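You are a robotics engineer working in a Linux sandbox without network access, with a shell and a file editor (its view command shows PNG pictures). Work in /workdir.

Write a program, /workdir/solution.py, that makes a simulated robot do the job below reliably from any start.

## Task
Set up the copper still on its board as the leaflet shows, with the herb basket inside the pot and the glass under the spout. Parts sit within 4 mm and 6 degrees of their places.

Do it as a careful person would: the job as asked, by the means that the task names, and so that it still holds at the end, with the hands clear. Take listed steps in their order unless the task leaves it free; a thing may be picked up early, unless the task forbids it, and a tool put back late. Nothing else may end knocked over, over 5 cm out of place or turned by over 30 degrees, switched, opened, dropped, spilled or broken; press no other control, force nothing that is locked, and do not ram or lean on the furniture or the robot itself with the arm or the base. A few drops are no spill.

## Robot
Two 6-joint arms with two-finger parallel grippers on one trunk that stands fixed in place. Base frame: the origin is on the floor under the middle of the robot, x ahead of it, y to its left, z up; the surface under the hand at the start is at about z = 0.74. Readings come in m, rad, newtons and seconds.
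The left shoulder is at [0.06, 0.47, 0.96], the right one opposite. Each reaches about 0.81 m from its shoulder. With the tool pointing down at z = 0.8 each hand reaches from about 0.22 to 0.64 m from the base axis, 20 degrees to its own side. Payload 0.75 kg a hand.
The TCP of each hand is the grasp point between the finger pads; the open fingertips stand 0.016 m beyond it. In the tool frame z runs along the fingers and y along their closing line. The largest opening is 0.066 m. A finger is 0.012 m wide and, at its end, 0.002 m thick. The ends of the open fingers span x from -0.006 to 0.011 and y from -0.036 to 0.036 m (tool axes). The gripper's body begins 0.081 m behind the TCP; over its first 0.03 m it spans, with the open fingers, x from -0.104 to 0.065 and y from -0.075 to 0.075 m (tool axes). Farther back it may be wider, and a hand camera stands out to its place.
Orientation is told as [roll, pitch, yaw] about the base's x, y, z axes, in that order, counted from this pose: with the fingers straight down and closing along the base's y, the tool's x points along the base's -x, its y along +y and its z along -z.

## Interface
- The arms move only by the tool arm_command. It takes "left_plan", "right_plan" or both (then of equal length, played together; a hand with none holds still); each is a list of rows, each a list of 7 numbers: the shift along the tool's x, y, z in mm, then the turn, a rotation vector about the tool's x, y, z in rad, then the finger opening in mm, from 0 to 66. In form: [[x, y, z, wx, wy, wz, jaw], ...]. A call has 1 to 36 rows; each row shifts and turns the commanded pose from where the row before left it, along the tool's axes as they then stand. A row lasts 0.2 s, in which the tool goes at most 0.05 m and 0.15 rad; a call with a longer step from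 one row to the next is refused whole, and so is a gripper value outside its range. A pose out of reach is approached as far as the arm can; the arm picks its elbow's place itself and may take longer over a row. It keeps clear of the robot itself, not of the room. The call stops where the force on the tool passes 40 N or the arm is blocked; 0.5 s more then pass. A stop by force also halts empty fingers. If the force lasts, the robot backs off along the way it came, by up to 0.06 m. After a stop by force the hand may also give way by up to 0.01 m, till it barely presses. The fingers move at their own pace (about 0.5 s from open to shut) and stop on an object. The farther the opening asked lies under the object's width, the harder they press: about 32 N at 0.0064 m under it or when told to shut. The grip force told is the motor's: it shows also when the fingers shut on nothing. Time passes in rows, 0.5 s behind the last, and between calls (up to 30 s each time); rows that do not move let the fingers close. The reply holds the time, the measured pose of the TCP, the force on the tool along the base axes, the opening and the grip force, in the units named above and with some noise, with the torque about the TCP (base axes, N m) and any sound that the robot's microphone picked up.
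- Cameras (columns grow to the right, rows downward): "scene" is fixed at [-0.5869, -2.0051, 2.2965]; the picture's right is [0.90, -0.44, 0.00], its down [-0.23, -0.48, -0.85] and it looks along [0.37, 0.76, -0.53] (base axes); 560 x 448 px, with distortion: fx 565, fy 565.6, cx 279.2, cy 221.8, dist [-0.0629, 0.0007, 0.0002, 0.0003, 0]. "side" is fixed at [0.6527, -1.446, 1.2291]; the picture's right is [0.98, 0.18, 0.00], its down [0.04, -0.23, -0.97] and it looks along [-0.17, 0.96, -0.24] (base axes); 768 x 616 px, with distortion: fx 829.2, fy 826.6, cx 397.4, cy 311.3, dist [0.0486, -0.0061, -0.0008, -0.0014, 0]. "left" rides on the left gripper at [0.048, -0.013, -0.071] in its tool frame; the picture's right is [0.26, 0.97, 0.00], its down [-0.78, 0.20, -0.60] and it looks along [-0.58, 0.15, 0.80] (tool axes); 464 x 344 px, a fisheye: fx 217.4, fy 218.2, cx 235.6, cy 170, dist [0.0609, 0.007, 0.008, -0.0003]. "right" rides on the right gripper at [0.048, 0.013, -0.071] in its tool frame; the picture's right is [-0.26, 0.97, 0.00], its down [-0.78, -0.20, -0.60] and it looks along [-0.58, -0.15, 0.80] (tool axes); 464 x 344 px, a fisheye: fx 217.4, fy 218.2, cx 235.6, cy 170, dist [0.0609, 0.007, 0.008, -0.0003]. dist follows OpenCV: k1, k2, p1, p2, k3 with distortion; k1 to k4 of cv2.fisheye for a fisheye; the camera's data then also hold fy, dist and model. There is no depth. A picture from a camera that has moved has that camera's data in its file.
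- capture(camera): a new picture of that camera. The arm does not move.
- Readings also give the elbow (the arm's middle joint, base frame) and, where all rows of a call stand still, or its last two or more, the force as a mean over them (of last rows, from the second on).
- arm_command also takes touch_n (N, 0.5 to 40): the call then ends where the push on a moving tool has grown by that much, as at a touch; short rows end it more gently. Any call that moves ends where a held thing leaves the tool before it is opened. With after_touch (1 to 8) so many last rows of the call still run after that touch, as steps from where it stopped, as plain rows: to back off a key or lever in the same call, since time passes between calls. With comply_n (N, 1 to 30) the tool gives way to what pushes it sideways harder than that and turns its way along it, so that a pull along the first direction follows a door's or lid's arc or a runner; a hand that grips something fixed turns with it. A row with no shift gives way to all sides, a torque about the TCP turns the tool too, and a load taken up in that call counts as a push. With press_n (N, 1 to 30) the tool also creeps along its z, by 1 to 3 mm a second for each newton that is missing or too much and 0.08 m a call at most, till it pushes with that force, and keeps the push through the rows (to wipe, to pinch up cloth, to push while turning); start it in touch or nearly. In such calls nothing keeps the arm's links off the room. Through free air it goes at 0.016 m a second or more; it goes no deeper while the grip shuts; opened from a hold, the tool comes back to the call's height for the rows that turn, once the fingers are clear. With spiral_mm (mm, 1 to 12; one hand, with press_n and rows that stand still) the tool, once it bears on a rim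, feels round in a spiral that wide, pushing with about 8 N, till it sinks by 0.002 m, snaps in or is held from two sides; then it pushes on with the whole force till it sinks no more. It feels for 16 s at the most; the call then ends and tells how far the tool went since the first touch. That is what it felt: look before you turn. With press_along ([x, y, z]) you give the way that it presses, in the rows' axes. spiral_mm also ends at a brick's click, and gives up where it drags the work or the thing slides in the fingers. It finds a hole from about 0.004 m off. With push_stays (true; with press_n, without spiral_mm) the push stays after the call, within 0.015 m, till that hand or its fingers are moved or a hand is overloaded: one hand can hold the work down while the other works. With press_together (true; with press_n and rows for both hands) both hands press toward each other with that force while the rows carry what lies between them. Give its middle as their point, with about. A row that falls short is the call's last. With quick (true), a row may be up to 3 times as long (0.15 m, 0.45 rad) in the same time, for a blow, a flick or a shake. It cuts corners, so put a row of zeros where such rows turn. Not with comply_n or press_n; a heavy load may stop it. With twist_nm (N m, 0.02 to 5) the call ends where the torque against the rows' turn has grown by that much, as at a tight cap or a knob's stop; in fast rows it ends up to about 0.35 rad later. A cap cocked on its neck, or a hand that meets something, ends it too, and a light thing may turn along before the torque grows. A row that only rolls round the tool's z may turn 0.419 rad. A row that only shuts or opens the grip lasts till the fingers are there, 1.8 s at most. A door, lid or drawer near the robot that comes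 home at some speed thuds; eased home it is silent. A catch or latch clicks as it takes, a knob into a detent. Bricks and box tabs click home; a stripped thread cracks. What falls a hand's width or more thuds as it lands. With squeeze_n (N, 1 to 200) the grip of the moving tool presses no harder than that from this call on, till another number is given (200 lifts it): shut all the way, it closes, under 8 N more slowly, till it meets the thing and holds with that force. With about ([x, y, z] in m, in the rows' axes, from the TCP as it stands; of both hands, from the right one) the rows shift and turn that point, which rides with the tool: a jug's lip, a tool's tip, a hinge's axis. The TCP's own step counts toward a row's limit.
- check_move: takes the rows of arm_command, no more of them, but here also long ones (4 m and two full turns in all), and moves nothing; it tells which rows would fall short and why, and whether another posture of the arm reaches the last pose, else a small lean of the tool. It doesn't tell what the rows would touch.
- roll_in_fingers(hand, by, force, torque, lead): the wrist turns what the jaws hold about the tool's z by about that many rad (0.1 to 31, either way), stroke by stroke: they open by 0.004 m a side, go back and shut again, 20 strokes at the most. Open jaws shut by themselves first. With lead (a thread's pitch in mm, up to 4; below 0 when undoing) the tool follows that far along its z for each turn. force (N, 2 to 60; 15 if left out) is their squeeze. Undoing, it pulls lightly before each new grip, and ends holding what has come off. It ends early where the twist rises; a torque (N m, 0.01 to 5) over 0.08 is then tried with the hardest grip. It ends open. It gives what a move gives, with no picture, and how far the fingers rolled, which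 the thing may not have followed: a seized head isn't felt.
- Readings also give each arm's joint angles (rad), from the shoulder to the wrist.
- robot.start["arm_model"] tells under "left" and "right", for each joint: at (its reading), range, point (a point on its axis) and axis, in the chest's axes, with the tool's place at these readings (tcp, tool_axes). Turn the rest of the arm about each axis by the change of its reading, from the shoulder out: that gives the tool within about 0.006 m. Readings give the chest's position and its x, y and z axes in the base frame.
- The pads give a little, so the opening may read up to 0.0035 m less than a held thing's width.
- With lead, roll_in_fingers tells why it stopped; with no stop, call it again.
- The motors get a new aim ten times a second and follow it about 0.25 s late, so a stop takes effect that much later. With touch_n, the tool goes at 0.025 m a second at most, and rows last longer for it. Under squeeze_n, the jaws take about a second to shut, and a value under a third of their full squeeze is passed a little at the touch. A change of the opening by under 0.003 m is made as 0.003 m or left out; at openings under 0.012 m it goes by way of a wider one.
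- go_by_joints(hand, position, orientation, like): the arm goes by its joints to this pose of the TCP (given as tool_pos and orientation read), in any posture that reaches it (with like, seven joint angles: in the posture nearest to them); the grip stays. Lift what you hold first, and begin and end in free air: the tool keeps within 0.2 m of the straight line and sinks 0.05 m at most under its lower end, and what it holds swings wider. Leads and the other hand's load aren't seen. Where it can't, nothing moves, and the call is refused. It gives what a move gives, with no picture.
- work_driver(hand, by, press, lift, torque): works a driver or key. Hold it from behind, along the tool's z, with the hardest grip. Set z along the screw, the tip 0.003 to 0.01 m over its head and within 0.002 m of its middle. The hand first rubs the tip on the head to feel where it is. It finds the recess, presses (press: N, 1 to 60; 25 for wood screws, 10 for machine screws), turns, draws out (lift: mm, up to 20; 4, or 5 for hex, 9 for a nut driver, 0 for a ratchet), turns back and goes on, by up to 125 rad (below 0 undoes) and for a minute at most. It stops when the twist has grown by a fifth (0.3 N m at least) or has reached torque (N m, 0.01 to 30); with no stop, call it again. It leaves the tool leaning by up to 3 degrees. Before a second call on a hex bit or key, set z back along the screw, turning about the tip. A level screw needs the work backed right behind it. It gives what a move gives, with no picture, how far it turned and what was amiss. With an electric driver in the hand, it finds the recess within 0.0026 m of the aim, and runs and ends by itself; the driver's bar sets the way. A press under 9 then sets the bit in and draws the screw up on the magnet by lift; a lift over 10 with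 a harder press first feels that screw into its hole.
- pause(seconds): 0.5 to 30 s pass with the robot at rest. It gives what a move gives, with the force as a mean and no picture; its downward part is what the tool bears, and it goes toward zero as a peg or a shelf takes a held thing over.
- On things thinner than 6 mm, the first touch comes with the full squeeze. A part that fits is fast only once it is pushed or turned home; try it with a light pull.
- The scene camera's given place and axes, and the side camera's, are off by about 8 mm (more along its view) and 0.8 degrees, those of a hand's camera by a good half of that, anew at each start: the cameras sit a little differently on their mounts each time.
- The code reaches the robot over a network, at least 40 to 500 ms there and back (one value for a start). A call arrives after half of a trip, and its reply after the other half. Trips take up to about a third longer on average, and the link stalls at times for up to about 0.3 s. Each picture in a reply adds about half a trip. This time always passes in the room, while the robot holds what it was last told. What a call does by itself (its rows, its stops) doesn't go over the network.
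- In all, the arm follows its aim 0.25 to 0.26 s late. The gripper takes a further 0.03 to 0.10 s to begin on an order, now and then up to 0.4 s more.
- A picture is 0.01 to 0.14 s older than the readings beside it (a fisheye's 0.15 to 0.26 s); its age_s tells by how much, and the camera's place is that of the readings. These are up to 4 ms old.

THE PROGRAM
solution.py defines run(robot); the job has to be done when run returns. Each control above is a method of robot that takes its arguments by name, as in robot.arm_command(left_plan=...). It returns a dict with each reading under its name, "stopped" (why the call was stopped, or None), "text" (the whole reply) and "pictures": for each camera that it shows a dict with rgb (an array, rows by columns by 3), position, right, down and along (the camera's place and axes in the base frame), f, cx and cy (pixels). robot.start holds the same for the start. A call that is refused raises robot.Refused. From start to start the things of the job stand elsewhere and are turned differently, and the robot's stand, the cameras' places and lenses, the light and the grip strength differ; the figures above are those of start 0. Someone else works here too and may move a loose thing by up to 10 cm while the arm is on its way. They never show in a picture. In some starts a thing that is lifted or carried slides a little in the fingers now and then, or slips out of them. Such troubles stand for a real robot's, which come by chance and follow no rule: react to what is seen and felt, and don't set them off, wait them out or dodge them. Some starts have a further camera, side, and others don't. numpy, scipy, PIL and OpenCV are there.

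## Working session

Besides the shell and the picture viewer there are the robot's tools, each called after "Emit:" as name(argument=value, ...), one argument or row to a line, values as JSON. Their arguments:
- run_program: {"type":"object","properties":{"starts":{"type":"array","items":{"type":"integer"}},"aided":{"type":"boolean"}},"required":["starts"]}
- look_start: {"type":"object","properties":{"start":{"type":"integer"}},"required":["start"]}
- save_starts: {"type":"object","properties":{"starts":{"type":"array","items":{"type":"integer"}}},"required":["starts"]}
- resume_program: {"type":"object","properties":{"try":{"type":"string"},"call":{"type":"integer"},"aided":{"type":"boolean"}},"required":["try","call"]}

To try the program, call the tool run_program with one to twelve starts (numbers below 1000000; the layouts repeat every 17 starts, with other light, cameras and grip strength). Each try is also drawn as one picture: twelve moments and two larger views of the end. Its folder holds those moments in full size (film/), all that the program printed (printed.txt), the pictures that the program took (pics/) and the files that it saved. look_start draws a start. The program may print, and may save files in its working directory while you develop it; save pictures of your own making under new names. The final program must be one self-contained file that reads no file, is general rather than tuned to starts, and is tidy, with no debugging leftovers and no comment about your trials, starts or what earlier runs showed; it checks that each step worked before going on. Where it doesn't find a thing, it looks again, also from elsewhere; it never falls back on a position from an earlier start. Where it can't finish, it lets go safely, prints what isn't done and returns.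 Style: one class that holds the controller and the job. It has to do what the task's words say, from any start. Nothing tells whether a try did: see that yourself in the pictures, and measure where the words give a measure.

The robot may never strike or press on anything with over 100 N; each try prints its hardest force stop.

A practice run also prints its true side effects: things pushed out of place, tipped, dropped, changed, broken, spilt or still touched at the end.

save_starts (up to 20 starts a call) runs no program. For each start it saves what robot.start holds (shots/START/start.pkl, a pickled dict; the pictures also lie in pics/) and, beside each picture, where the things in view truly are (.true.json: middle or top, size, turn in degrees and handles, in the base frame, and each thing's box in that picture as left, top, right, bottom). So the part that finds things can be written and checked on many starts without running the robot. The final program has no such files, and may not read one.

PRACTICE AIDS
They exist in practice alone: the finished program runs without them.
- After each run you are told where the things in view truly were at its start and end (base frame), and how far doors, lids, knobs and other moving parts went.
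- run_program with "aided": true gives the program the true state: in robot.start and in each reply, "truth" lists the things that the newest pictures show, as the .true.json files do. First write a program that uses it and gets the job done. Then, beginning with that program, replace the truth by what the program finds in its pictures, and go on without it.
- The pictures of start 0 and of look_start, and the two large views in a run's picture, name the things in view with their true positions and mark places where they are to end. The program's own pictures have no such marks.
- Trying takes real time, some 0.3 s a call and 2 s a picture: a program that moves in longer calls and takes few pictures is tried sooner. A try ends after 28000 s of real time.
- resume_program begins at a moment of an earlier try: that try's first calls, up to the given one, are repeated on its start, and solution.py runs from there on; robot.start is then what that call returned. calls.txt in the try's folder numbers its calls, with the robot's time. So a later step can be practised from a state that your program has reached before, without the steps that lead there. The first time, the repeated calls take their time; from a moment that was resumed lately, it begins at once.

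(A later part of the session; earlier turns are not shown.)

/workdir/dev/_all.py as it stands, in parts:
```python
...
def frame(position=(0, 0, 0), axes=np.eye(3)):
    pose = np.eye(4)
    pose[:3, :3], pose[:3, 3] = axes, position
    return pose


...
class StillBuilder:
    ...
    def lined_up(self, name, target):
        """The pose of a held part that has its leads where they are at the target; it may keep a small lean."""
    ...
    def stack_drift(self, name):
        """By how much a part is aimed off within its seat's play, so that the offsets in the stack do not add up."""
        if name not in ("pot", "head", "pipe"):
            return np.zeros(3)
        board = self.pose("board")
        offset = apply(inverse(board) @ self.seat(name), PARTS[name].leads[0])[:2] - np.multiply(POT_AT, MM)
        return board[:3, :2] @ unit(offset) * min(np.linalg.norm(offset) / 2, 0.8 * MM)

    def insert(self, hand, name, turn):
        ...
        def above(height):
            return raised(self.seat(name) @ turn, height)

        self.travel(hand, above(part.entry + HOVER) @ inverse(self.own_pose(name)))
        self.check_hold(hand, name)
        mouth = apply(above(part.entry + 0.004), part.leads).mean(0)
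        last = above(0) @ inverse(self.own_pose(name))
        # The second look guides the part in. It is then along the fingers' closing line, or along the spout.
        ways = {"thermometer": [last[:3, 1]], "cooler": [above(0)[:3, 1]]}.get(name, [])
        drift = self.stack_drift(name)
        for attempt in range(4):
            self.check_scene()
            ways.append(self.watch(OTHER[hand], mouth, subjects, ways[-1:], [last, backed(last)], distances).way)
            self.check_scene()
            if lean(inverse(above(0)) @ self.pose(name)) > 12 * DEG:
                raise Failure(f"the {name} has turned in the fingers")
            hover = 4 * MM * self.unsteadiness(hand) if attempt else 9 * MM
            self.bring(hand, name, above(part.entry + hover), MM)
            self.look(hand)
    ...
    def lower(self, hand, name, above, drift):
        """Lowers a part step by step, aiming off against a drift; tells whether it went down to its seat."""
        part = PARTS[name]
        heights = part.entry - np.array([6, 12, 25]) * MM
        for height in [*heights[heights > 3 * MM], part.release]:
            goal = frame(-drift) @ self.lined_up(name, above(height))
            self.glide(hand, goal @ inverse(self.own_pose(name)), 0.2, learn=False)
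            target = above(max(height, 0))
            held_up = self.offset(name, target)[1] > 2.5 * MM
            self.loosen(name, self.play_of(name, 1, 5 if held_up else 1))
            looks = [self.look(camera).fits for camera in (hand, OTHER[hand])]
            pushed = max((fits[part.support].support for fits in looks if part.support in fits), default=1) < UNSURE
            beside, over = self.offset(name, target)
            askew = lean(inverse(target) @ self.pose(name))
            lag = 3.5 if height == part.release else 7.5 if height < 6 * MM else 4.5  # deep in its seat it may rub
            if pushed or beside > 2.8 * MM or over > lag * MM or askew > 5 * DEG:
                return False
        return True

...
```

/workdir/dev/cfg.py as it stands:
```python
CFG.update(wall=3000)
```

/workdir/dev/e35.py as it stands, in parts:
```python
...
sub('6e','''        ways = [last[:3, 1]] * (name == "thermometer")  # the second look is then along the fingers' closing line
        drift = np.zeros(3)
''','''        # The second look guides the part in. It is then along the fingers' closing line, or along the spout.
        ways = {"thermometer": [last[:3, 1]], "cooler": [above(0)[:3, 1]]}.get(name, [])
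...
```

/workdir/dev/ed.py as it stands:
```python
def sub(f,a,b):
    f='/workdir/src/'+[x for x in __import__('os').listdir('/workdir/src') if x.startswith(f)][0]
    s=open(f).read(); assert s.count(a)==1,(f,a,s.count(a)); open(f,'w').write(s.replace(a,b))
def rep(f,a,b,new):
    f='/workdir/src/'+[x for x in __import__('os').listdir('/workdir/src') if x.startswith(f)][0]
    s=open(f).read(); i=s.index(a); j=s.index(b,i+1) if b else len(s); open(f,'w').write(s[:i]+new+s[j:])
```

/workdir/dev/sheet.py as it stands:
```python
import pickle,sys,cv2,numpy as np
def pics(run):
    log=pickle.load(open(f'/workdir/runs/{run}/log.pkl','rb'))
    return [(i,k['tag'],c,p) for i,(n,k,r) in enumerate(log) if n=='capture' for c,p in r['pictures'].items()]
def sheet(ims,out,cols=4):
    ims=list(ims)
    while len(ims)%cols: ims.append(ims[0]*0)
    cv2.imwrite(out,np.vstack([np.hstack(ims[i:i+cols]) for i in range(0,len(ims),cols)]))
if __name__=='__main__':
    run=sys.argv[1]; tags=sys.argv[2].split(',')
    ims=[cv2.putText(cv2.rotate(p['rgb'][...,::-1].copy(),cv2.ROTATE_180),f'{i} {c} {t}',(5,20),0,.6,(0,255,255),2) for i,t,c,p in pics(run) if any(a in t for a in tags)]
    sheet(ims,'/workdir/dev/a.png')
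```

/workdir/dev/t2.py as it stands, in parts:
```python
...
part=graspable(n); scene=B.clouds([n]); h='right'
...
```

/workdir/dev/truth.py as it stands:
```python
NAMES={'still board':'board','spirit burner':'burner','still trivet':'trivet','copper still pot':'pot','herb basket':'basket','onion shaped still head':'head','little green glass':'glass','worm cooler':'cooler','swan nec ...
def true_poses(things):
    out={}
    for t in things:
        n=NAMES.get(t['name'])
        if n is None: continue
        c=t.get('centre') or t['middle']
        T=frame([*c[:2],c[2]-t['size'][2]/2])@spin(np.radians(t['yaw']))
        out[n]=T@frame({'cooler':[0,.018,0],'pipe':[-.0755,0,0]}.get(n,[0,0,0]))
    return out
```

```bash
cd /workdir; cat src/6a_belief*; cat dev/tail_log.py; cat dev/q2.py dev/t2.py
```

```text
# ---------------------------------------------------------------- the job

# Expected errors of an arm: its base, joint zeros, joint sag per N m, joint play, flange,
# a wander that changes with the posture, and the camera's mount.
ARM_ERRORS = block_diag(spread(12, 0.5), np.diag((np.array([1.5, 2.5, 2, 2.5, 3.5, 2.5]) * DEG) ** 2),
                        np.diag((np.array([0.01, 0.4, 0.4, 1.5, 2, 1]) * DEG) ** 2),
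                        np.diag((np.array([0.01, 0.01, 0.01, 0.3, 0.3, 0.3]) * DEG) ** 2),
                        spread(1.5, 0.3), spread(0.7, 0.2), spread(5, 0.5))
PICTURE_ERROR = spread(0.15, 0.1)
SEEN = 0.55  # the share of a part's outline that a picture has to bear out
SEEN_BY = {"basket": 0.5}
UNSURE = 0.42  # under this share, a part is not where it is thought to be
SUSPECT = 0.5
FRICTION = 22  # newtons that the force reading may show with nothing touched
MOST_LAG = 0.05  # radians by which a joint's aim may be learnt to lead it
EASY_TORQUE = 9.1  # N m that a shoulder lifts without trouble
# How far a part may be tipped on its way: some would spill, and the heavy ones would swing in the fingers.
MOST_TIPPING = {"burner": 0, "basket": 0, "pot": 25 * DEG, "cooler": 25 * DEG}
PARK = {hand: frame([0.3, 0.44 * SIDE[hand], 1.1], aimed(-0.15 * SIDE[hand], 0.3)) for hand in HANDS}
# The left hand's places for a first look round: x, y, z, azimuth and tilt. The first ones face the table's middle.
SURVEY = [(0.47, 0.17, 0.99, -85, 25), (0.39, 0.1, 0.99, -45, 22), (0.36, 0.02, 0.99, -10, 28),
          (0.37, 0.2, 0.97, -15, 3), (0.42, 0.27, 0.97, 55, 15), (0.39, 0.42, 0.97, 10, 5), (0.54, 0.2, 0.97, -5, 25),
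          (0.57, 0.43, 0.97, 0, 18), (0.56, 0.38, 0.97, -115, 12), (0.38, 0.4, 0.97, -90, 15)]
SURVEY_SHIFT = np.array([-0.015, 0.035, 0.015])
REACH = 0.75  # how far along the table the fingertips get from their shoulder
NEARBY = list(product((-0.075, 0, 0.075), (-0.075, 0, 0.075), [0]))
EVERYWHERE = list(product(np.arange(0.26, 0.8, 0.075), np.arange(-0.675, 0.7, 0.075), [0]))
MOST_STEPS = 24  # for one part


class Failure(Exception):
    """A step cannot go on as planned."""


class Impasse(Exception):
    """The job cannot be finished."""


class Lost(Failure):
    """A part is not where it was thought to be."""

    def __init__(self, name):
        super().__init__(f"the {name} is not where it was")
        self.name = name


class Stopped(Failure):
    """An arm did not go all the way."""

    def __init__(self, hand, why):
        super().__init__(f"the {hand} arm was stopped: {why}")
        self.hand = hand


class StillBuilder:
    """Controls both arms and builds the still."""

    def __init__(self, robot):
        self.robot = robot
        self.reading = robot.start
        self.slot = {hand: 42 * i + np.arange(42) for i, hand in enumerate(HANDS)}
        self.slot.update({name: 84 + 6 * i + np.arange(6) for i, name in enumerate(SHAPES)})
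        self.anchor = {}  # poses of the known parts: in the room, or in the tool frame while held
        self.held_by = {}
        self.clarity = {}
        self.last_seen = {}
        self.unproven = set()  # found by a search, and not borne out by a new picture yet
        self.mirages = {name: [] for name in SHAPES}
        self.suspicion = dict.fromkeys(SHAPES, 0.0)  # grows while pictures do not bear a part out
        self.searches = dict.fromkeys(SHAPES, 0)
        self.unsafe = np.zeros((0, 3))
        self.done = set()
        self.attempt = None  # the hand and the tool frame that the present step is after
        self.shunned = {hand: [] for hand in HANDS}
        self.dead_ends = Counter()  # how often no way was found with a part in the fingers
        self.easy_torque = dict.fromkeys(HANDS, EASY_TORQUE)
        self.joints = {hand: self.read_joints(hand) for hand in HANDS}
        self.width = {hand: self.reading[hand + "_grip_width"] for hand in HANDS}
        self.jaw = dict.fromkeys(HANDS, OPEN)
        self.command = {hand: self.read_pose(hand) for hand in HANDS}
        self.lag = {hand: np.zeros((2, 6)) for hand in HANDS}
        self.rated_mount = {hand: inverse(self.read_pose(hand)) @ camera_frame(self.reading["pictures"][hand])
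                            for hand in HANDS}
        self.gain = {hand: max(1.0, 150 / np.percentile(self.reading["pictures"][hand]["rgb"], 70))
                     for hand in HANDS}  # brightens a dark camera's pictures
        self.forget()

    # ------------------------------------------------------------ what is known

    def forget(self):
        self.state = np.zeros(84 + 6 * len(SHAPES))
        self.doubt = block_diag(ARM_ERRORS, ARM_ERRORS, np.zeros((6 * len(SHAPES),) * 2))

    def read_pose(self, hand):
        axes = Rotation.from_euler("xyz", self.reading[hand + "_orientation"]).as_matrix() @ FINGERS_DOWN
        return frame(self.reading[hand + "_tool_pos"], axes)

    def read_joints(self, hand):
        return joints_for(hand, self.read_pose(hand))

    def arm_errors(self, hand):
        return self.state[self.slot[hand]].reshape(7, 6)

    def load_of(self, hand):
        return next((name for name, holder in self.held_by.items() if holder == hand), None)

    def load_torques(self, hand, chain):
        name = self.load_of(hand)
        if name is None:
            return np.zeros(6)
        return torques_of(chain, apply(chain.tool @ self.anchor[name], PARTS[name].centre), PARTS[name].mass)

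    def joint_slack(self, hand, joints):
        """What the arm's weight adds to its joints, and the two terms that it is made of."""
        _, _, sag, play, *_ = self.arm_errors(hand)
        chain = linkage(hand, joints)
        torque = weight_torques(hand, chain) + self.load_torques(hand, chain)
        side = np.tanh(torque / 0.04)
        return sag * torque + play * side, torque, side

    def arm_base(self, hand):
        return frame(SHOULDER[hand]) @ nudge(self.arm_errors(hand)[0]) @ frame(-SHOULDER[hand])

    def tool_slopes(self, hand, joints=None):
        """The true tool frame, and its twist for a change of the state."""
        joints = self.joints[hand] if joints is None else joints
        _, zero, _, _, flange, wander, _ = self.arm_errors(hand)
        slack, torque, side = self.joint_slack(hand, joints + zero)
        chain = linkage(hand, joints + zero + slack)
        axes = chain.tool[:3, :3]
        by_joint = np.c_[np.cross(chain.axes, chain.tool[:3, 3] - chain.points) @ axes, chain.axes @ axes].T
        slopes = np.zeros((6, len(self.state)))
        slopes[:, self.slot[hand][:36]] = np.c_[carried(frame(-SHOULDER[hand]) @ chain.tool), by_joint,
                                                by_joint * torque, by_joint * side, np.eye(6), np.eye(6)]
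        return self.arm_base(hand) @ chain.tool @ nudge(flange + wander), slopes

    def tool(self, hand, joints=None):
        return self.tool_slopes(hand, joints)[0]

    def mount(self, hand):
        return self.rated_mount[hand] @ nudge(self.arm_errors(hand)[6])

    def camera_slopes(self, hand):
        tool, slopes = self.tool_slopes(hand)
        slopes = carried(self.mount(hand)) @ slopes
        slopes[:, self.slot[hand][36:]] = np.eye(6)
        return tool @ self.mount(hand), slopes

    def own_pose(self, name):
        return self.anchor[name] @ nudge(self.state[self.slot[name]])

    def part_slopes(self, name):
        pose, slopes = self.own_pose(name), np.zeros((6, len(self.state)))
        if name in self.held_by:
            tool, slopes = self.tool_slopes(self.held_by[name])
            pose, slopes = tool @ pose, carried(pose) @ slopes
        slopes[:, self.slot[name]] = np.eye(6)
        return pose, slopes

    def pose(self, name):
        return self.part_slopes(name)[0]

    def seen_from(self, hand, name):
        """A part's pose in a camera's frame, and its twist for a change of the state."""
        camera, camera_slopes = self.camera_slopes(hand)
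        pose, slopes = self.part_slopes(name)
        pose = inverse(camera) @ pose
        return pose, slopes - carried(pose) @ camera_slopes

    def fingers_from(self, hand):
        pose, slopes = inverse(self.mount(hand)), np.zeros((6, len(self.state)))
        slopes[:, self.slot[hand][36:]] = -carried(pose)
        return pose, slopes

    def believe(self, name, pose, covariance, hand=None):
        """Starts a part's estimate anew, in the room or in a hand."""
        slot = self.slot[name]
        self.anchor[name], self.state[slot], self.suspicion[name] = pose, 0, 0.0
        self.doubt[slot], self.doubt[:, slot] = 0, 0
        self.doubt[np.ix_(slot, slot)] = covariance
        self.held_by.pop(name, None)
        if hand:
            self.held_by[name] = hand

    def loosen(self, name, covariance):
        self.doubt[np.ix_(self.slot[name], self.slot[name])] += covariance

    def moved_to(self, hand, joints):
        """Notes new joint readings; the arm's wander renews with the way it has gone."""
        kept = np.exp(-np.linalg.norm(joints - self.joints[hand]) / 0.6)
        slot = self.slot[hand][30:36]
        self.state[slot] *= kept
        self.doubt[slot] *= kept
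        self.doubt[:, slot] *= kept
        self.doubt[np.ix_(slot, slot)] += (1 - kept ** 2) * ARM_ERRORS[30:36, 30:36]
        self.joints[hand] = joints

    def absorb(self, fit, predict, error=PICTURE_ERROR):
        """Iterated Kalman update with a fit; `predict` gives the fitted pose and its slopes from the state."""
        before = self.state.copy()
        for _ in range(3 if fit.doubt > 5 else 1):
            pose, slopes = predict()
            shared = self.doubt @ slopes.T
            gain = shared @ np.linalg.inv(np.eye(6) + fit.information @ (slopes @ shared + error))
            miss = gap(pose, fit.pose) + slopes @ (self.state - before)
            self.state = before + gain @ (fit.information @ miss + fit.pull)
        self.doubt = self.doubt - gain @ fit.information @ shared.T
        self.doubt = (self.doubt + self.doubt.T) / 2

    def screens(self, hand, without=()):
        """Everything that may hide a part from a hand's camera, in that camera's frame."""
        back = inverse(self.camera_slopes(hand)[0])
        other = OTHER[hand]
        return ([(SHAPES[name], back @ self.pose(name), 0.3 * MM) for name in self.anchor if name not in without]
                + [(model, back @ pose, 2 * MM) for model, pose in hand_pieces(self.tool(other), self.width[other])])

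    def study_fingers(self, hand, view):
        pose, slopes = self.fingers_from(hand)
        fit = fit_shape(view, finger_edges(self.width[hand]), pose, slopes @ self.doubt @ slopes.T + PICTURE_ERROR)
        if fit and fit.support > SEEN:
            self.absorb(fit, lambda: self.fingers_from(hand))

    def study(self, hand, view, names=None):
        """Fits the known parts to a picture, the largest first, and tells for each that is in view how it went."""
        def apparent_size(name):
            middle = apply(self.seen_from(hand, name)[0], middle_of(name))
            return np.linalg.norm(SHAPES[name].high - SHAPES[name].low) / np.linalg.norm(middle)

        sizes = {name: apparent_size(name) for name in self.anchor if names is None or name in names}
        fits = {}
        for name in sorted((name for name in sizes if sizes[name] > 0.16), key=lambda name: -sizes[name]):
            pose, slopes = self.seen_from(hand, name)
            if in_view(view, apply(pose, SHAPES[name].cloud)).mean() < 0.08:
                continue
            error = PICTURE_ERROR + (dial_error(pose) if name == "thermometer" else 0)
            fit = fit_shape(view, SHAPES[name], pose, slopes @ self.doubt @ slopes.T + error,
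                            self.screens(hand, [name]))
            if fit and fit.count >= 20:
                fit.good = fit.support > SEEN_BY.get(name, SEEN) - 0.05 * (fit.doubt < 3) and fit.surprise < 9
                if fit.good:
                    self.absorb(fit, lambda: self.seen_from(hand, name), error)
                fits[name] = fit
        return fits

    def picture(self, hand):
        """Takes a picture; the view keeps the posture in which it was taken."""
        picture = self.robot.capture(camera=hand)["pictures"][hand]
        self.moved_to(hand, joints_for(hand, camera_frame(picture) @ inverse(self.rated_mount[hand])))
        view = make_view(picture, self.gain[hand])
        view.hand, view.joints = hand, dict(self.joints)
        return view

    def look(self, hand, names=None):
        view = self.picture(hand)
        mask_fingers(view, self.mount(hand), self.width[hand])
        view.fits = self.study(hand, view, names)
        view.camera = self.camera_slopes(hand)[0]
        self.unproven -= {name for name, fit in view.fits.items() if fit.good}
        if any(fit.support > 0.7 for fit in view.fits.values()):
            for name, fit in view.fits.items():
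                weight = 2 if name == "board" and fit.count > 100 else min(fit.count / 50, 1)
                self.suspicion[name] = max(self.suspicion[name] + weight * (0.45 - fit.support), 0)
        if "cooler" in self.held_by and "cooler" in view.fits:
            self.follow_spout(view)
        return view

    def suspects(self):
        return [name for name in self.anchor if self.suspicion[name] > SUSPECT and name not in self.held_by]
import pickle,time,os,traceback,resource,faulthandler
from sys import exit
np.set_printoptions(precision=1,suppress=True,linewidth=200)
exec(open('/workdir/dev/truth.py').read())
CFG=dict(resume=None,until=None)
exec(open('/workdir/dev/cfg.py').read())
LOG=open('log.txt','w',buffering=1); T0=time.time(); os.makedirs('v',exist_ok=True); os.makedirs('st',exist_ok=True)
faulthandler.enable(LOG)
class Tap:
    def __init__(s,r): s.r=r; s.start=r.start; s.n=0; s.Refused=r.Refused; s.truth={}; s.fresh={}; s.t=0; s.take(r.start)
    def take(s,r):
        s.t=r.get('t',s.t)
        if r.get('pictures') and 'truth' in r:
            P=true_poses(r['truth']); s.fresh={NAMES[t['name']]:(t,P[NAMES[t['name']]]) for t in r['truth'] if t['name'] in NAMES}; s.moved(); s.truth.update(s.fresh)
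    def moved(s):
        B=getattr(StillBuilder,'me',None)
        for n,(t,P) in s.fresh.items():
            if n in s.truth and B and (n!=getattr(B,'active',None) or not getattr(B,'touched',0)):
                t0,P0=s.truth[n]; d=np.array(t['centre'])-t0['centre']
                if np.linalg.norm(d)>.0015 or abs(t['tilt']-t0['tilt'])>2: say('   MOVED',n,V(d),'yaw',t['yaw']-t0['yaw'],'tilt',t['tilt'])
    def __getattr__(s,k):
        def f(**a):
            r=getattr(s.r,k)(**a); s.n+=1; s.take(r)
            extra=[l for l in r['text'].split('\n') if not l.startswith(('left_','right_','t:','chest','head pan','taken','stops so far')) and 'joints allow' not in l and l.strip()]
            if r.get('stopped') or extra: say('   !!',r.get('stopped'),extra)
            return r
        return f
def say(*a): print(f'{TAP.n} t{TAP.t:.0f}',*a,file=LOG)
def V(x,k=1e3): return '('+' '.join(f'{v*k:.1f}' for v in np.ravel(x))+')'
def wrap(name,before=None,after=None):
    f=getattr(StillBuilder,name)
    def g(B,*a,**k):
        if before: before(B,*a,**k)
        try: r=f(B,*a,**k)
        except Failure as e: say('  FAIL in',name,repr(e)); raise
        if after: after(B,r,*a,**k)
        return r
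    setattr(StillBuilder,name,g)
def tilt_of(T): return np.degrees(np.arccos(-T[2,2]))
def after_look(B,v,hand,names=None):
    n=getattr(B,'active',None); s=f' look {hand[0]} '+' '.join(f"{m[:4]}{'' if f.good else '?'}{f.support*100:.0f}"+(f'/{f.surprise:.0f}' if f.surprise>4.5 else '') for m,f in v.fits.items())
    if n in B.anchor:
        P=B.pose(n)
        if n in B.held_by: s+=f' | grip {V(apply(inverse(B.own_pose(n)),PAD))} w{B.width[B.held_by[n]]*1e3:.1f}'
        if all(m in B.anchor for m in [PARTS[n].support]+['cooler']*(n=='pipe')):
            S=B.seat(n)
            if np.linalg.norm((P-S)[:3,3])<.07: s+=f' | seat {V((P-S)[:3,3])}'+(f' yaw {np.degrees(wrapped(heading(P)-heading(S),PERIOD[n])):.1f}' if n in PERIOD else '')
        s+=f' lean {np.degrees(lean(P)):.1f}'
        if n in TAP.fresh: t,Q=TAP.fresh[n]; s+=f" | true z{Q[2,3]*1e3:.0f} tilt {t['tilt']} d{V((P-Q)[:3,3])}"
    say(s)
    L=dict(v.lens); L['rgb']=cv2.imencode('.png',L['rgb'])[1]
    pickle.dump(dict(lens=L,hand=hand,camera=v.camera,mount=B.mount(hand),poses={m:B.pose(m) for m in B.anchor},tools={h:B.tool(h) for h in HANDS},width=dict(B.width),joints=v.joints,truth=TAP.fresh,fits={m:(f.support,f.count,f.good,f.pose) for m,f in v.fits.items()},active=n),open(f'v/{TAP.n}.pkl','wb'))
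def save(B,tag): pickle.dump(({k:v for k,v in B.__dict__.items() if k not in('robot',)},TAP.n,TAP.truth),open(f'st/{tag}.pkl','wb'))
def before_advance(B,name='review'):
    if getattr(B,'active',None)!=name: B.active=name if name in PARTS else None; B.touched=0; save(B,name); say('=====',name,f'wall {time.time()-T0:.0f}')
    save(B,f'c{TAP.n}')
    if time.time()-T0>CFG.get('wall',2400) or CFG['until']==name: raise SystemExit
def after_drive(B,r,hand,stages,*a,**k):
    e=gap(stages[-1][-1],B.tool(hand)); F=B.reading[hand+'_force']
    if np.linalg.norm(e[:3])>.005 or np.linalg.norm(F)>25 or CFG.get('moves'): say(f'   drive {hand[0]} {len(stages)} err {V(B.tool(hand)[:3,:3]@e[:3])} {np.degrees(np.linalg.norm(e[3:])):.1f}deg F{V(F,1)}')
DR=[]
def before_drive(B,hand,stages,pace=1,learn=True): DR.append(dict(n=TAP.n,hand=hand,q0=B.joints[hand].copy(),want=B.reading_for(hand,stages[-1][-1]),lag=B.lag[hand].copy(),load=B.load_of(hand),own=B.load_of(hand) and B.own_pose(B.load_of(hand)),pace=pace,learn=learn))
def after_drive2(B,r,hand,*a,**k): DR[-1].update(q1=B.joints[hand].copy(),cmd=B.command[hand],F=B.reading[hand+'_force'])
wrap('drive',before_drive,after_drive2)
wrap('look',after=after_look); wrap('advance',before_advance); wrap('review',before_advance); wrap('drive',after=after_drive)
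wrap('pick',lambda B,h,n,i:say('PICK',h,n,f'tilt {tilt_of(B.pose(n)@PARTS[n].frames[i]):.0f} at',V(apply(PARTS[n].frames[i],PAD)),'from',V(B.pose(n)[:3,3],100),'q',V(B.postures(h,B.pose(n)@PARTS[n].frames[i]),1)))
wrap('set_jaw',lambda B,*a,**k:setattr(B,'touched',1),after=lambda B,r,h,o,**k:say(f'  jaw {h[0]} {o*1e3:.0f} -> {B.width[h]*1e3:.1f} F',B.reading[h+'_grip_force']))
wrap('watch',after=lambda B,v,h,t,*a,**k:say(f'  watch az {np.degrees(np.arctan2(v.way[1],v.way[0])):.0f} dip {np.degrees(np.arcsin(-v.way[2])):.0f} d {np.linalg.norm(v.camera[:3,3]-t):.2f}'))
for m in ('insert','lower','set_down','find_again','let_go','survey','recover','inspect','lose','tour','put_away','measure'): wrap(m,lambda B,*a,m=m,**k:say(m.upper(),*[x for x in a if isinstance(x,str)]))
def after_plumb(B,r,n):
    P,S=B.pose(n),B.seat(n); say('PLUMB',f"lean {np.degrees(lean(P)):.1f} off {np.linalg.norm(apply(P-S,DIAL)[:2])*1e3:.1f} true {TAP.truth[n][0]['tilt']} home {B.is_home(n)}")
wrap('plumb',lambda B,n:say('PRE',f"lean {np.degrees(lean(B.pose(n))):.1f} off {np.linalg.norm(apply(B.pose(n)-B.seat(n),DIAL)[:2])*1e3:.1f}"),after_plumb)
DROPS={}
_send=StillBuilder.send
def send_and_drop(B,hand,aims,**o):
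    n=B.load_of(hand)
    if n in DROPS and len(aims)>4:
        if DROPS[n]<=len(aims)-3:
            k=max(DROPS.pop(n),3); why=_send(B,hand,aims[:k])
            if why: return why
            say('   !! None [ TESTDROP z%.0f'%((B.pose(n)[2,3]-TABLE)*1e3),n); B.jaw[hand]=OPEN; _send(B,hand,aims[k:k+3]); B.jaw[hand]=0; _send(B,hand,[B.command[hand]]*4); B.take_control()
            return 'test drop'
        DROPS[n]-=len(aims)-3
    return _send(B,hand,aims,**o)
StillBuilder.send=send_and_drop
def run(robot):
    global TAP
    if CFG.get('drops'):
        R=np.random.default_rng(int(abs(robot.start['left_tool_pos'][0]*1e4+robot.start['right_tool_pos'][1]*1e8)))
        DROPS.update({str(n):int(R.integers(5,18)) for n in R.choice(CFG.get('among',list(PARTS)),CFG['drops'],replace=False)}); print(DROPS)
    TAP=Tap(robot); B=StillBuilder.me=StillBuilder.__new__(StillBuilder)
    if CFG['resume']:
        D,TAP.n,TAP.truth=pickle.load(open(CFG['resume'],'rb')); B.__dict__.update(dict(suspicion=dict.fromkeys(SHAPES,0.),searches=dict.fromkeys(SHAPES,0),unsafe=np.zeros((0,3)),done=set(),shunned={h:[] for h in HANDS},unproven=set(),mirages={n:[] for n in SHAPES},easy_torque=dict.fromkeys(HANDS,EASY_TORQUE),dead_ends=Counter())); B.__dict__.update(D); B.robot=TAP; B.active=None
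        StillBuilder.take_control=lambda *a:None; first=StillBuilder.survey
        def skip(B): StillBuilder.survey=first
        StillBuilder.survey=skip
    else: B.__init__(TAP)
    try: B.build()
    except SystemExit: pass
    except BaseException: traceback.print_exc(file=LOG); print(traceback.format_exc()[-300:])
    save(B,'end'); pickle.dump(DR,open('st/drives.pkl','wb')); say("END",f"wall {time.time()-T0:.0f} mem {resource.getrusage(0).ru_maxrss//1024}"); print('home:',sum(B.is_home(n) for n in PARTS),f'wall {time.time()-T0:.0f}')
_assemble=StillBuilder.assemble
def assemble_more(B):
    _assemble(B); say('ALLDONE'); keep=PARTS['thermometer'].release
    for k in range(CFG.get('extra',0)):
        PARTS['thermometer'].release=CFG['heights'][k%len(CFG['heights'])]*MM; B.active='thermometer'; B.touched=1
        try:
            B.pick(*B.best_grasp('thermometer')); B.deliver('thermometer'); say('EXTRA',PARTS['thermometer'].release*1e3,'tilt',TAP.truth['thermometer'][0]['tilt'])
        except Failure as f: B.recover(f); _assemble(B)
    PARTS['thermometer'].release=keep
    if CFG.get('extra'): _assemble(B)
StillBuilder.assemble=assemble_more
from lib import *
from v import load
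def state(run,tag):
    B=StillBuilder.__new__(StillBuilder); D,n,T=pickle.load(open(f'/workdir/runs/{run}/st/{tag}.pkl','rb')); B.__dict__.update(D); B.__dict__.setdefault('dead_ends',Counter()); return B
def tl(T): return round(np.degrees(np.arccos(-T[2,2])))
if __name__=='__main__':
  for run,tag,call,n in (('024_start52','c174',169,'trivet'),('024_start49','c365',359,'head')):
    B=state(run,tag); P=load(run,call).d['poses'][n]; B.believe(n,P,spread(1,1)); print(n,P[:3,3],'axis',P[:3,2])
    part=graspable(n); scene=B.clouds([n])
    for h in HANDS:
        r=part.cost+B.reach_costs(h,n,P@part.frames,HOVER); c=B.hold_costs(h,n,(part.frames,part.opening,part.cost),P,HOVER,scene)
        print(h,len(c),'self-free',np.isfinite(part.cost).sum(),'reach',np.isfinite(r).sum(),'room',np.isfinite(c).sum())
        for i in np.argsort(c)[:min(6,np.isfinite(c).sum())]: print('   ',c[i].round(1),'part tilt',tl(part.frames[i]),'world',tl(P@part.frames[i]),apply(P@part.frames[i],PAD))
        for i in np.argsort(r)[:min(4,np.isfinite(r).sum())]: print('  r',r[i].round(1),'part tilt',tl(part.frames[i]),'world',tl(P@part.frames[i]),apply(P@part.frames[i],PAD),round(room(h,P@part.frames[i],part.opening[i],scene)*1e3,1))
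    try: print(B.best_grasp(n))
    except Failure as e: print(e)
from q2 import *
B=state('038_start217','c518'); d=load('038_start217',509).d; P=d['poses']['pipe']; B.believe('pipe',P,spread(1,1)); n='pipe'
print('rest',B.pose('rest')[:3,3],np.degrees(heading(B.pose('rest'))))
for p in [(0,0,74.5),(0,0,136),(28,0,116),(52,0,116.8),(85,0,107),(125,0,84.8),(150,0,60),(160,0,0)]: print(p,apply(P,np.array(p)*MM).round(3))
part=graspable(n); scene=B.clouds([n]); h='right'
r=part.cost+B.reach_costs(h,n,P@part.frames,HOVER+17*MM); print(len(r),np.isfinite(part.cost).sum(),np.isfinite(r).sum(),np.isfinite(part.cost+B.strains(h,P@part.frames)).sum())
r2=part.cost+B.strains(h,P@part.frames)
for i in np.argsort(r2)[:np.isfinite(r2).sum()]:
    T=P@part.frames[i]; w=part.opening[i]
    print(r2[i].round(1),r[i].round(1),apply(part.frames[i],PAD).round(3),'tilt',tl(T),'az %.0f'%np.degrees(np.arctan2(T[1,2],T[0,2])),'closing z %.2f'%T[2,1],'camup %.2f'%T[2,0],'hand %.1f'%(hand_room(T,w,scene)*1e3),'fing %.1f'%(free_air(apply(T,finger_corners(w)),.8)*1e3),'palm %.1f'%(free_air(apply(T,PALM_CORNERS))*1e3))
```

```bash
cd /workdir/dev; export OMP_NUM_THREADS=1 OPENBLAS_NUM_THREADS=1; python - <<'E'
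from ed import *
sub('6e',"        drift = self.stack_drift(name)\n","        drift = np.zeros(3)\n")
sub('6e',"            goal = frame(-drift) @ self.lined_up(name, above(height))\n","            goal = frame(-drift - self.stack_drift(name) * (height == part.release)) @ self.lined_up(name, above(height))\n")
E
awk 'length>120' ../src/*; cat lib.py | head -20; python t2.py | head -50
```

```text
            goal = frame(-drift - self.stack_drift(name) * (height == part.release)) @ self.lined_up(name, above(height))
import glob,pickle,sys,time
sys.path.insert(0,'/workdir/dev')
_src=''.join(open(_f).read() for _f in sorted(glob.glob('/workdir/src/*.py'))); open('/workdir/dev/_all.py','w').write(_src)
exec(compile(_src,'/workdir/dev/_all.py','exec'))
from sheet import sheet
np.set_printoptions(precision=2,suppress=True,linewidth=190)
NS=SimpleNamespace
exec(open('/workdir/dev/truth.py').read())
def overlay(view,items,s=2,label='',mask=False,gamma=1):
    im=((view.image[...,::-1]/255)**gamma*255).astype(np.uint8)
    if mask: im[view.usable==0,2]=np.maximum(im[view.usable==0,2],170)
    im=cv2.resize(im,None,fx=s,fy=s,interpolation=cv2.INTER_CUBIC)
    for X,c in items:
        for u in project(view.lens,X): cv2.circle(im,tuple(np.round(((u+.5)*s-.5)*16).astype(int)),12,c,-1,shift=4)
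    return cv2.putText(cv2.rotate(im,cv2.ROTATE_180),label,(5,20),0,.55,(0,255,255),2)
def layout(s):
    import json; out={}
    for f in glob.glob(f'/workdir/shots/{s}/pics/*.true.json'):
        j=json.load(open(f)); out.update(true_poses(j if isinstance(j,list) else j['things']))
    return out
rest [ 0.66 -0.24  0.74] -83.18969435353156
(0, 0, 74.5) [ 0.74 -0.11  0.77]
(0, 0, 136) [ 0.68 -0.1   0.75]
(28, 0, 116) [ 0.69 -0.13  0.75]
(52, 0, 116.8) [ 0.69 -0.16  0.75]
(85, 0, 107) [ 0.69 -0.19  0.75]
(125, 0, 84.8) [ 0.71 -0.23  0.75]
(150, 0, 60) [ 0.73 -0.26  0.75]
(160, 0, 0) [ 0.78 -0.28  0.77]
2264 2012 150 158
0.9 1.2 [0.05 0.   0.12] tilt 71 az 16 closing z 0.93 camup 0.16 hand -7.3 fing -21.8 palm -38.1
0.9 1.2 [0.05 0.   0.12] tilt 71 az 16 closing z -0.93 camup -0.16 hand -6.9 fing -22.0 palm -36.5
0.9 1.3 [0.05 0.   0.12] tilt 65 az 7 closing z 0.90 camup 0.11 hand -8.3 fing -13.5 palm -26.6
0.9 1.3 [0.05 0.   0.12] tilt 65 az 7 closing z -0.90 camup -0.11 hand -7.6 fing -15.9 palm -25.5
1.0 1.4 [0.05 0.   0.12] tilt 73 az 30 closing z 0.93 camup 0.24 hand -7.4 fing -26.6 palm -44.2
1.0 1.5 [0.05 0.   0.12] tilt 73 az 30 closing z -0.93 camup -0.24 hand -8.0 fing -25.0 palm -41.8
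1.0 1.4 [0.05 0.   0.12] tilt 69 az 37 closing z 0.87 camup 0.32 hand -9.0 fing -21.8 palm -36.3
1.0 1.4 [0.05 0.   0.12] tilt 69 az 37 closing z -0.87 camup -0.32 hand -7.4 fing -20.4 palm -33.1
1.1 1.5 [0.05 0.   0.12] tilt 64 az 43 closing z 0.80 camup 0.41 hand -10.5 fing -16.7 palm -27.7
1.1 1.6 [0.05 0.   0.12] tilt 64 az 43 closing z -0.80 camup -0.41 hand -9.0 fing -15.3 palm -23.6
1.2 1.5 [0.05 0.   0.12] tilt 60 az 51 closing z 0.70 camup 0.51 hand -13.8 fing -11.0 palm -18.1
1.2 inf [0.05 0.   0.12] tilt 60 az 51 closing z -0.70 camup -0.51 hand -8.0 fing -10.2 palm -13.0
1.2 1.7 [0.05 0.   0.12] tilt 59 az 10 closing z -0.84 camup -0.13 hand -12.5 fing -10.8 palm -12.1
1.2 1.7 [0.05 0.   0.12] tilt 59 az 10 closing z 0.84 camup 0.13 hand -12.5 fing -10.8 palm -13.5
1.2 1.8 [0.05 0.   0.12] tilt 65 az 21 closing z 0.88 camup 0.21 hand -7.4 fing -15.0 palm -27.5
1.2 1.8 [0.05 0.   0.12] tilt 65 az 21 closing z -0.88 camup -0.21 hand -9.0 fing -16.0 palm -25.4
1.4 2.5 [0.05 0.   0.12] tilt 55 az -4 closing z 0.82 camup 0.02 hand -13.0 fing -10.2 palm -3.9
1.4 1.8 [0.09 0.   0.11] tilt 71 az 16 closing z 0.94 camup 0.00 hand -5.5 fing -20.0 palm -34.2
1.4 1.7 [0.09 0.   0.11] tilt 71 az 16 closing z -0.94 camup -0.00 hand -3.0 fing -20.1 palm -34.1
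1.5 2.2 [0.05 0.   0.12] tilt 39 az 24 closing z 0.58 camup 0.24 hand -9.0 fing -8.7 palm 26.0
1.5 1.8 [0.09 0.   0.11] tilt 65 az 7 closing z -0.91 camup 0.06 hand -7.0 fing -13.5 palm -25.7
1.5 1.8 [0.09 0.   0.11] tilt 65 az 7 closing z 0.91 camup -0.06 hand -5.5 fing -15.4 palm -25.1
1.5 2.1 [0.05 0.   0.12] tilt 45 az 18 closing z -0.68 camup -0.20 hand -12.5 fing -9.7 palm 15.0
1.5 1.8 [0.09 0.   0.11] tilt 73 az 30 closing z 0.95 camup 0.07 hand -5.0 fing -22.9 palm -40.9
1.5 1.8 [0.09 0.   0.11] tilt 73 az 30 closing z -0.95 camup -0.07 hand -7.0 fing -23.6 palm -40.2
1.5 1.8 [0.09 0.   0.11] tilt 69 az 37 closing z 0.92 camup 0.13 hand -12.5 fing -18.4 palm -33.7
1.5 2.3 [0.05 0.   0.12] tilt 39 az 24 closing z -0.58 camup -0.24 hand -9.0 fing -8.7 palm 28.4
1.5 1.8 [0.09 0.   0.11] tilt 69 az 37 closing z -0.92 camup -0.13 hand -9.0 fing -19.5 palm -32.4
1.5 2.2 [0.05 0.   0.12] tilt 45 az 18 closing z 0.68 camup 0.20 hand -12.5 fing -9.7 palm 13.0
1.5 2.1 [0.05 0.   0.12] tilt 48 az 40 closing z 0.63 camup 0.41 hand -5.9 fing -9.6 palm 6.1
1.6 2.2 [0.05 0.   0.12] tilt 48 az 40 closing z -0.63 camup -0.41 hand -6.4 fing -9.6 palm 10.2
1.6 1.8 [0.09 0.   0.11] tilt 64 az 43 closing z 0.88 camup 0.21 hand -13.0 fing -14.1 palm -26.7
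1.6 2.3 [0.05 0.   0.12] tilt 52 az 14 closing z -0.77 camup -0.17 hand -12.0 fing -10.4 palm 1.5
1.6 2.3 [0.05 0.   0.12] tilt 44 az 48 closing z 0.51 camup 0.47 hand -8.5 fing -8.3 palm 18.1
1.6 2.3 [0.05 0.   0.12] tilt 44 az 48 closing z -0.51 camup -0.47 hand -6.7 fing -8.3 palm 22.7
1.6 1.9 [0.09 0.   0.11] tilt 72 az 4 closing z 0.95 camup -0.06 hand -5.2 fing -22.8 palm -38.8
1.6 1.9 [0.09 0.   0.11] tilt 64 az 43 closing z -0.88 camup -0.21 hand -10.5 fing -15.5 palm -24.6
1.6 1.9 [0.09 0.   0.11] tilt 72 az 4 closing z -0.95 camup 0.06 hand -4.7 fing -21.7 palm -39.4
1.6 1.9 [0.09 0.   0.11] tilt 77 az 12 closing z 0.97 camup -0.02 hand -0.5 fing -26.5 palm -45.9
1.6 1.9 [0.09 0.   0.11] tilt 77 az 12 closing z -0.97 camup 0.02 hand -0.1 fing -26.1 palm -46.1
```

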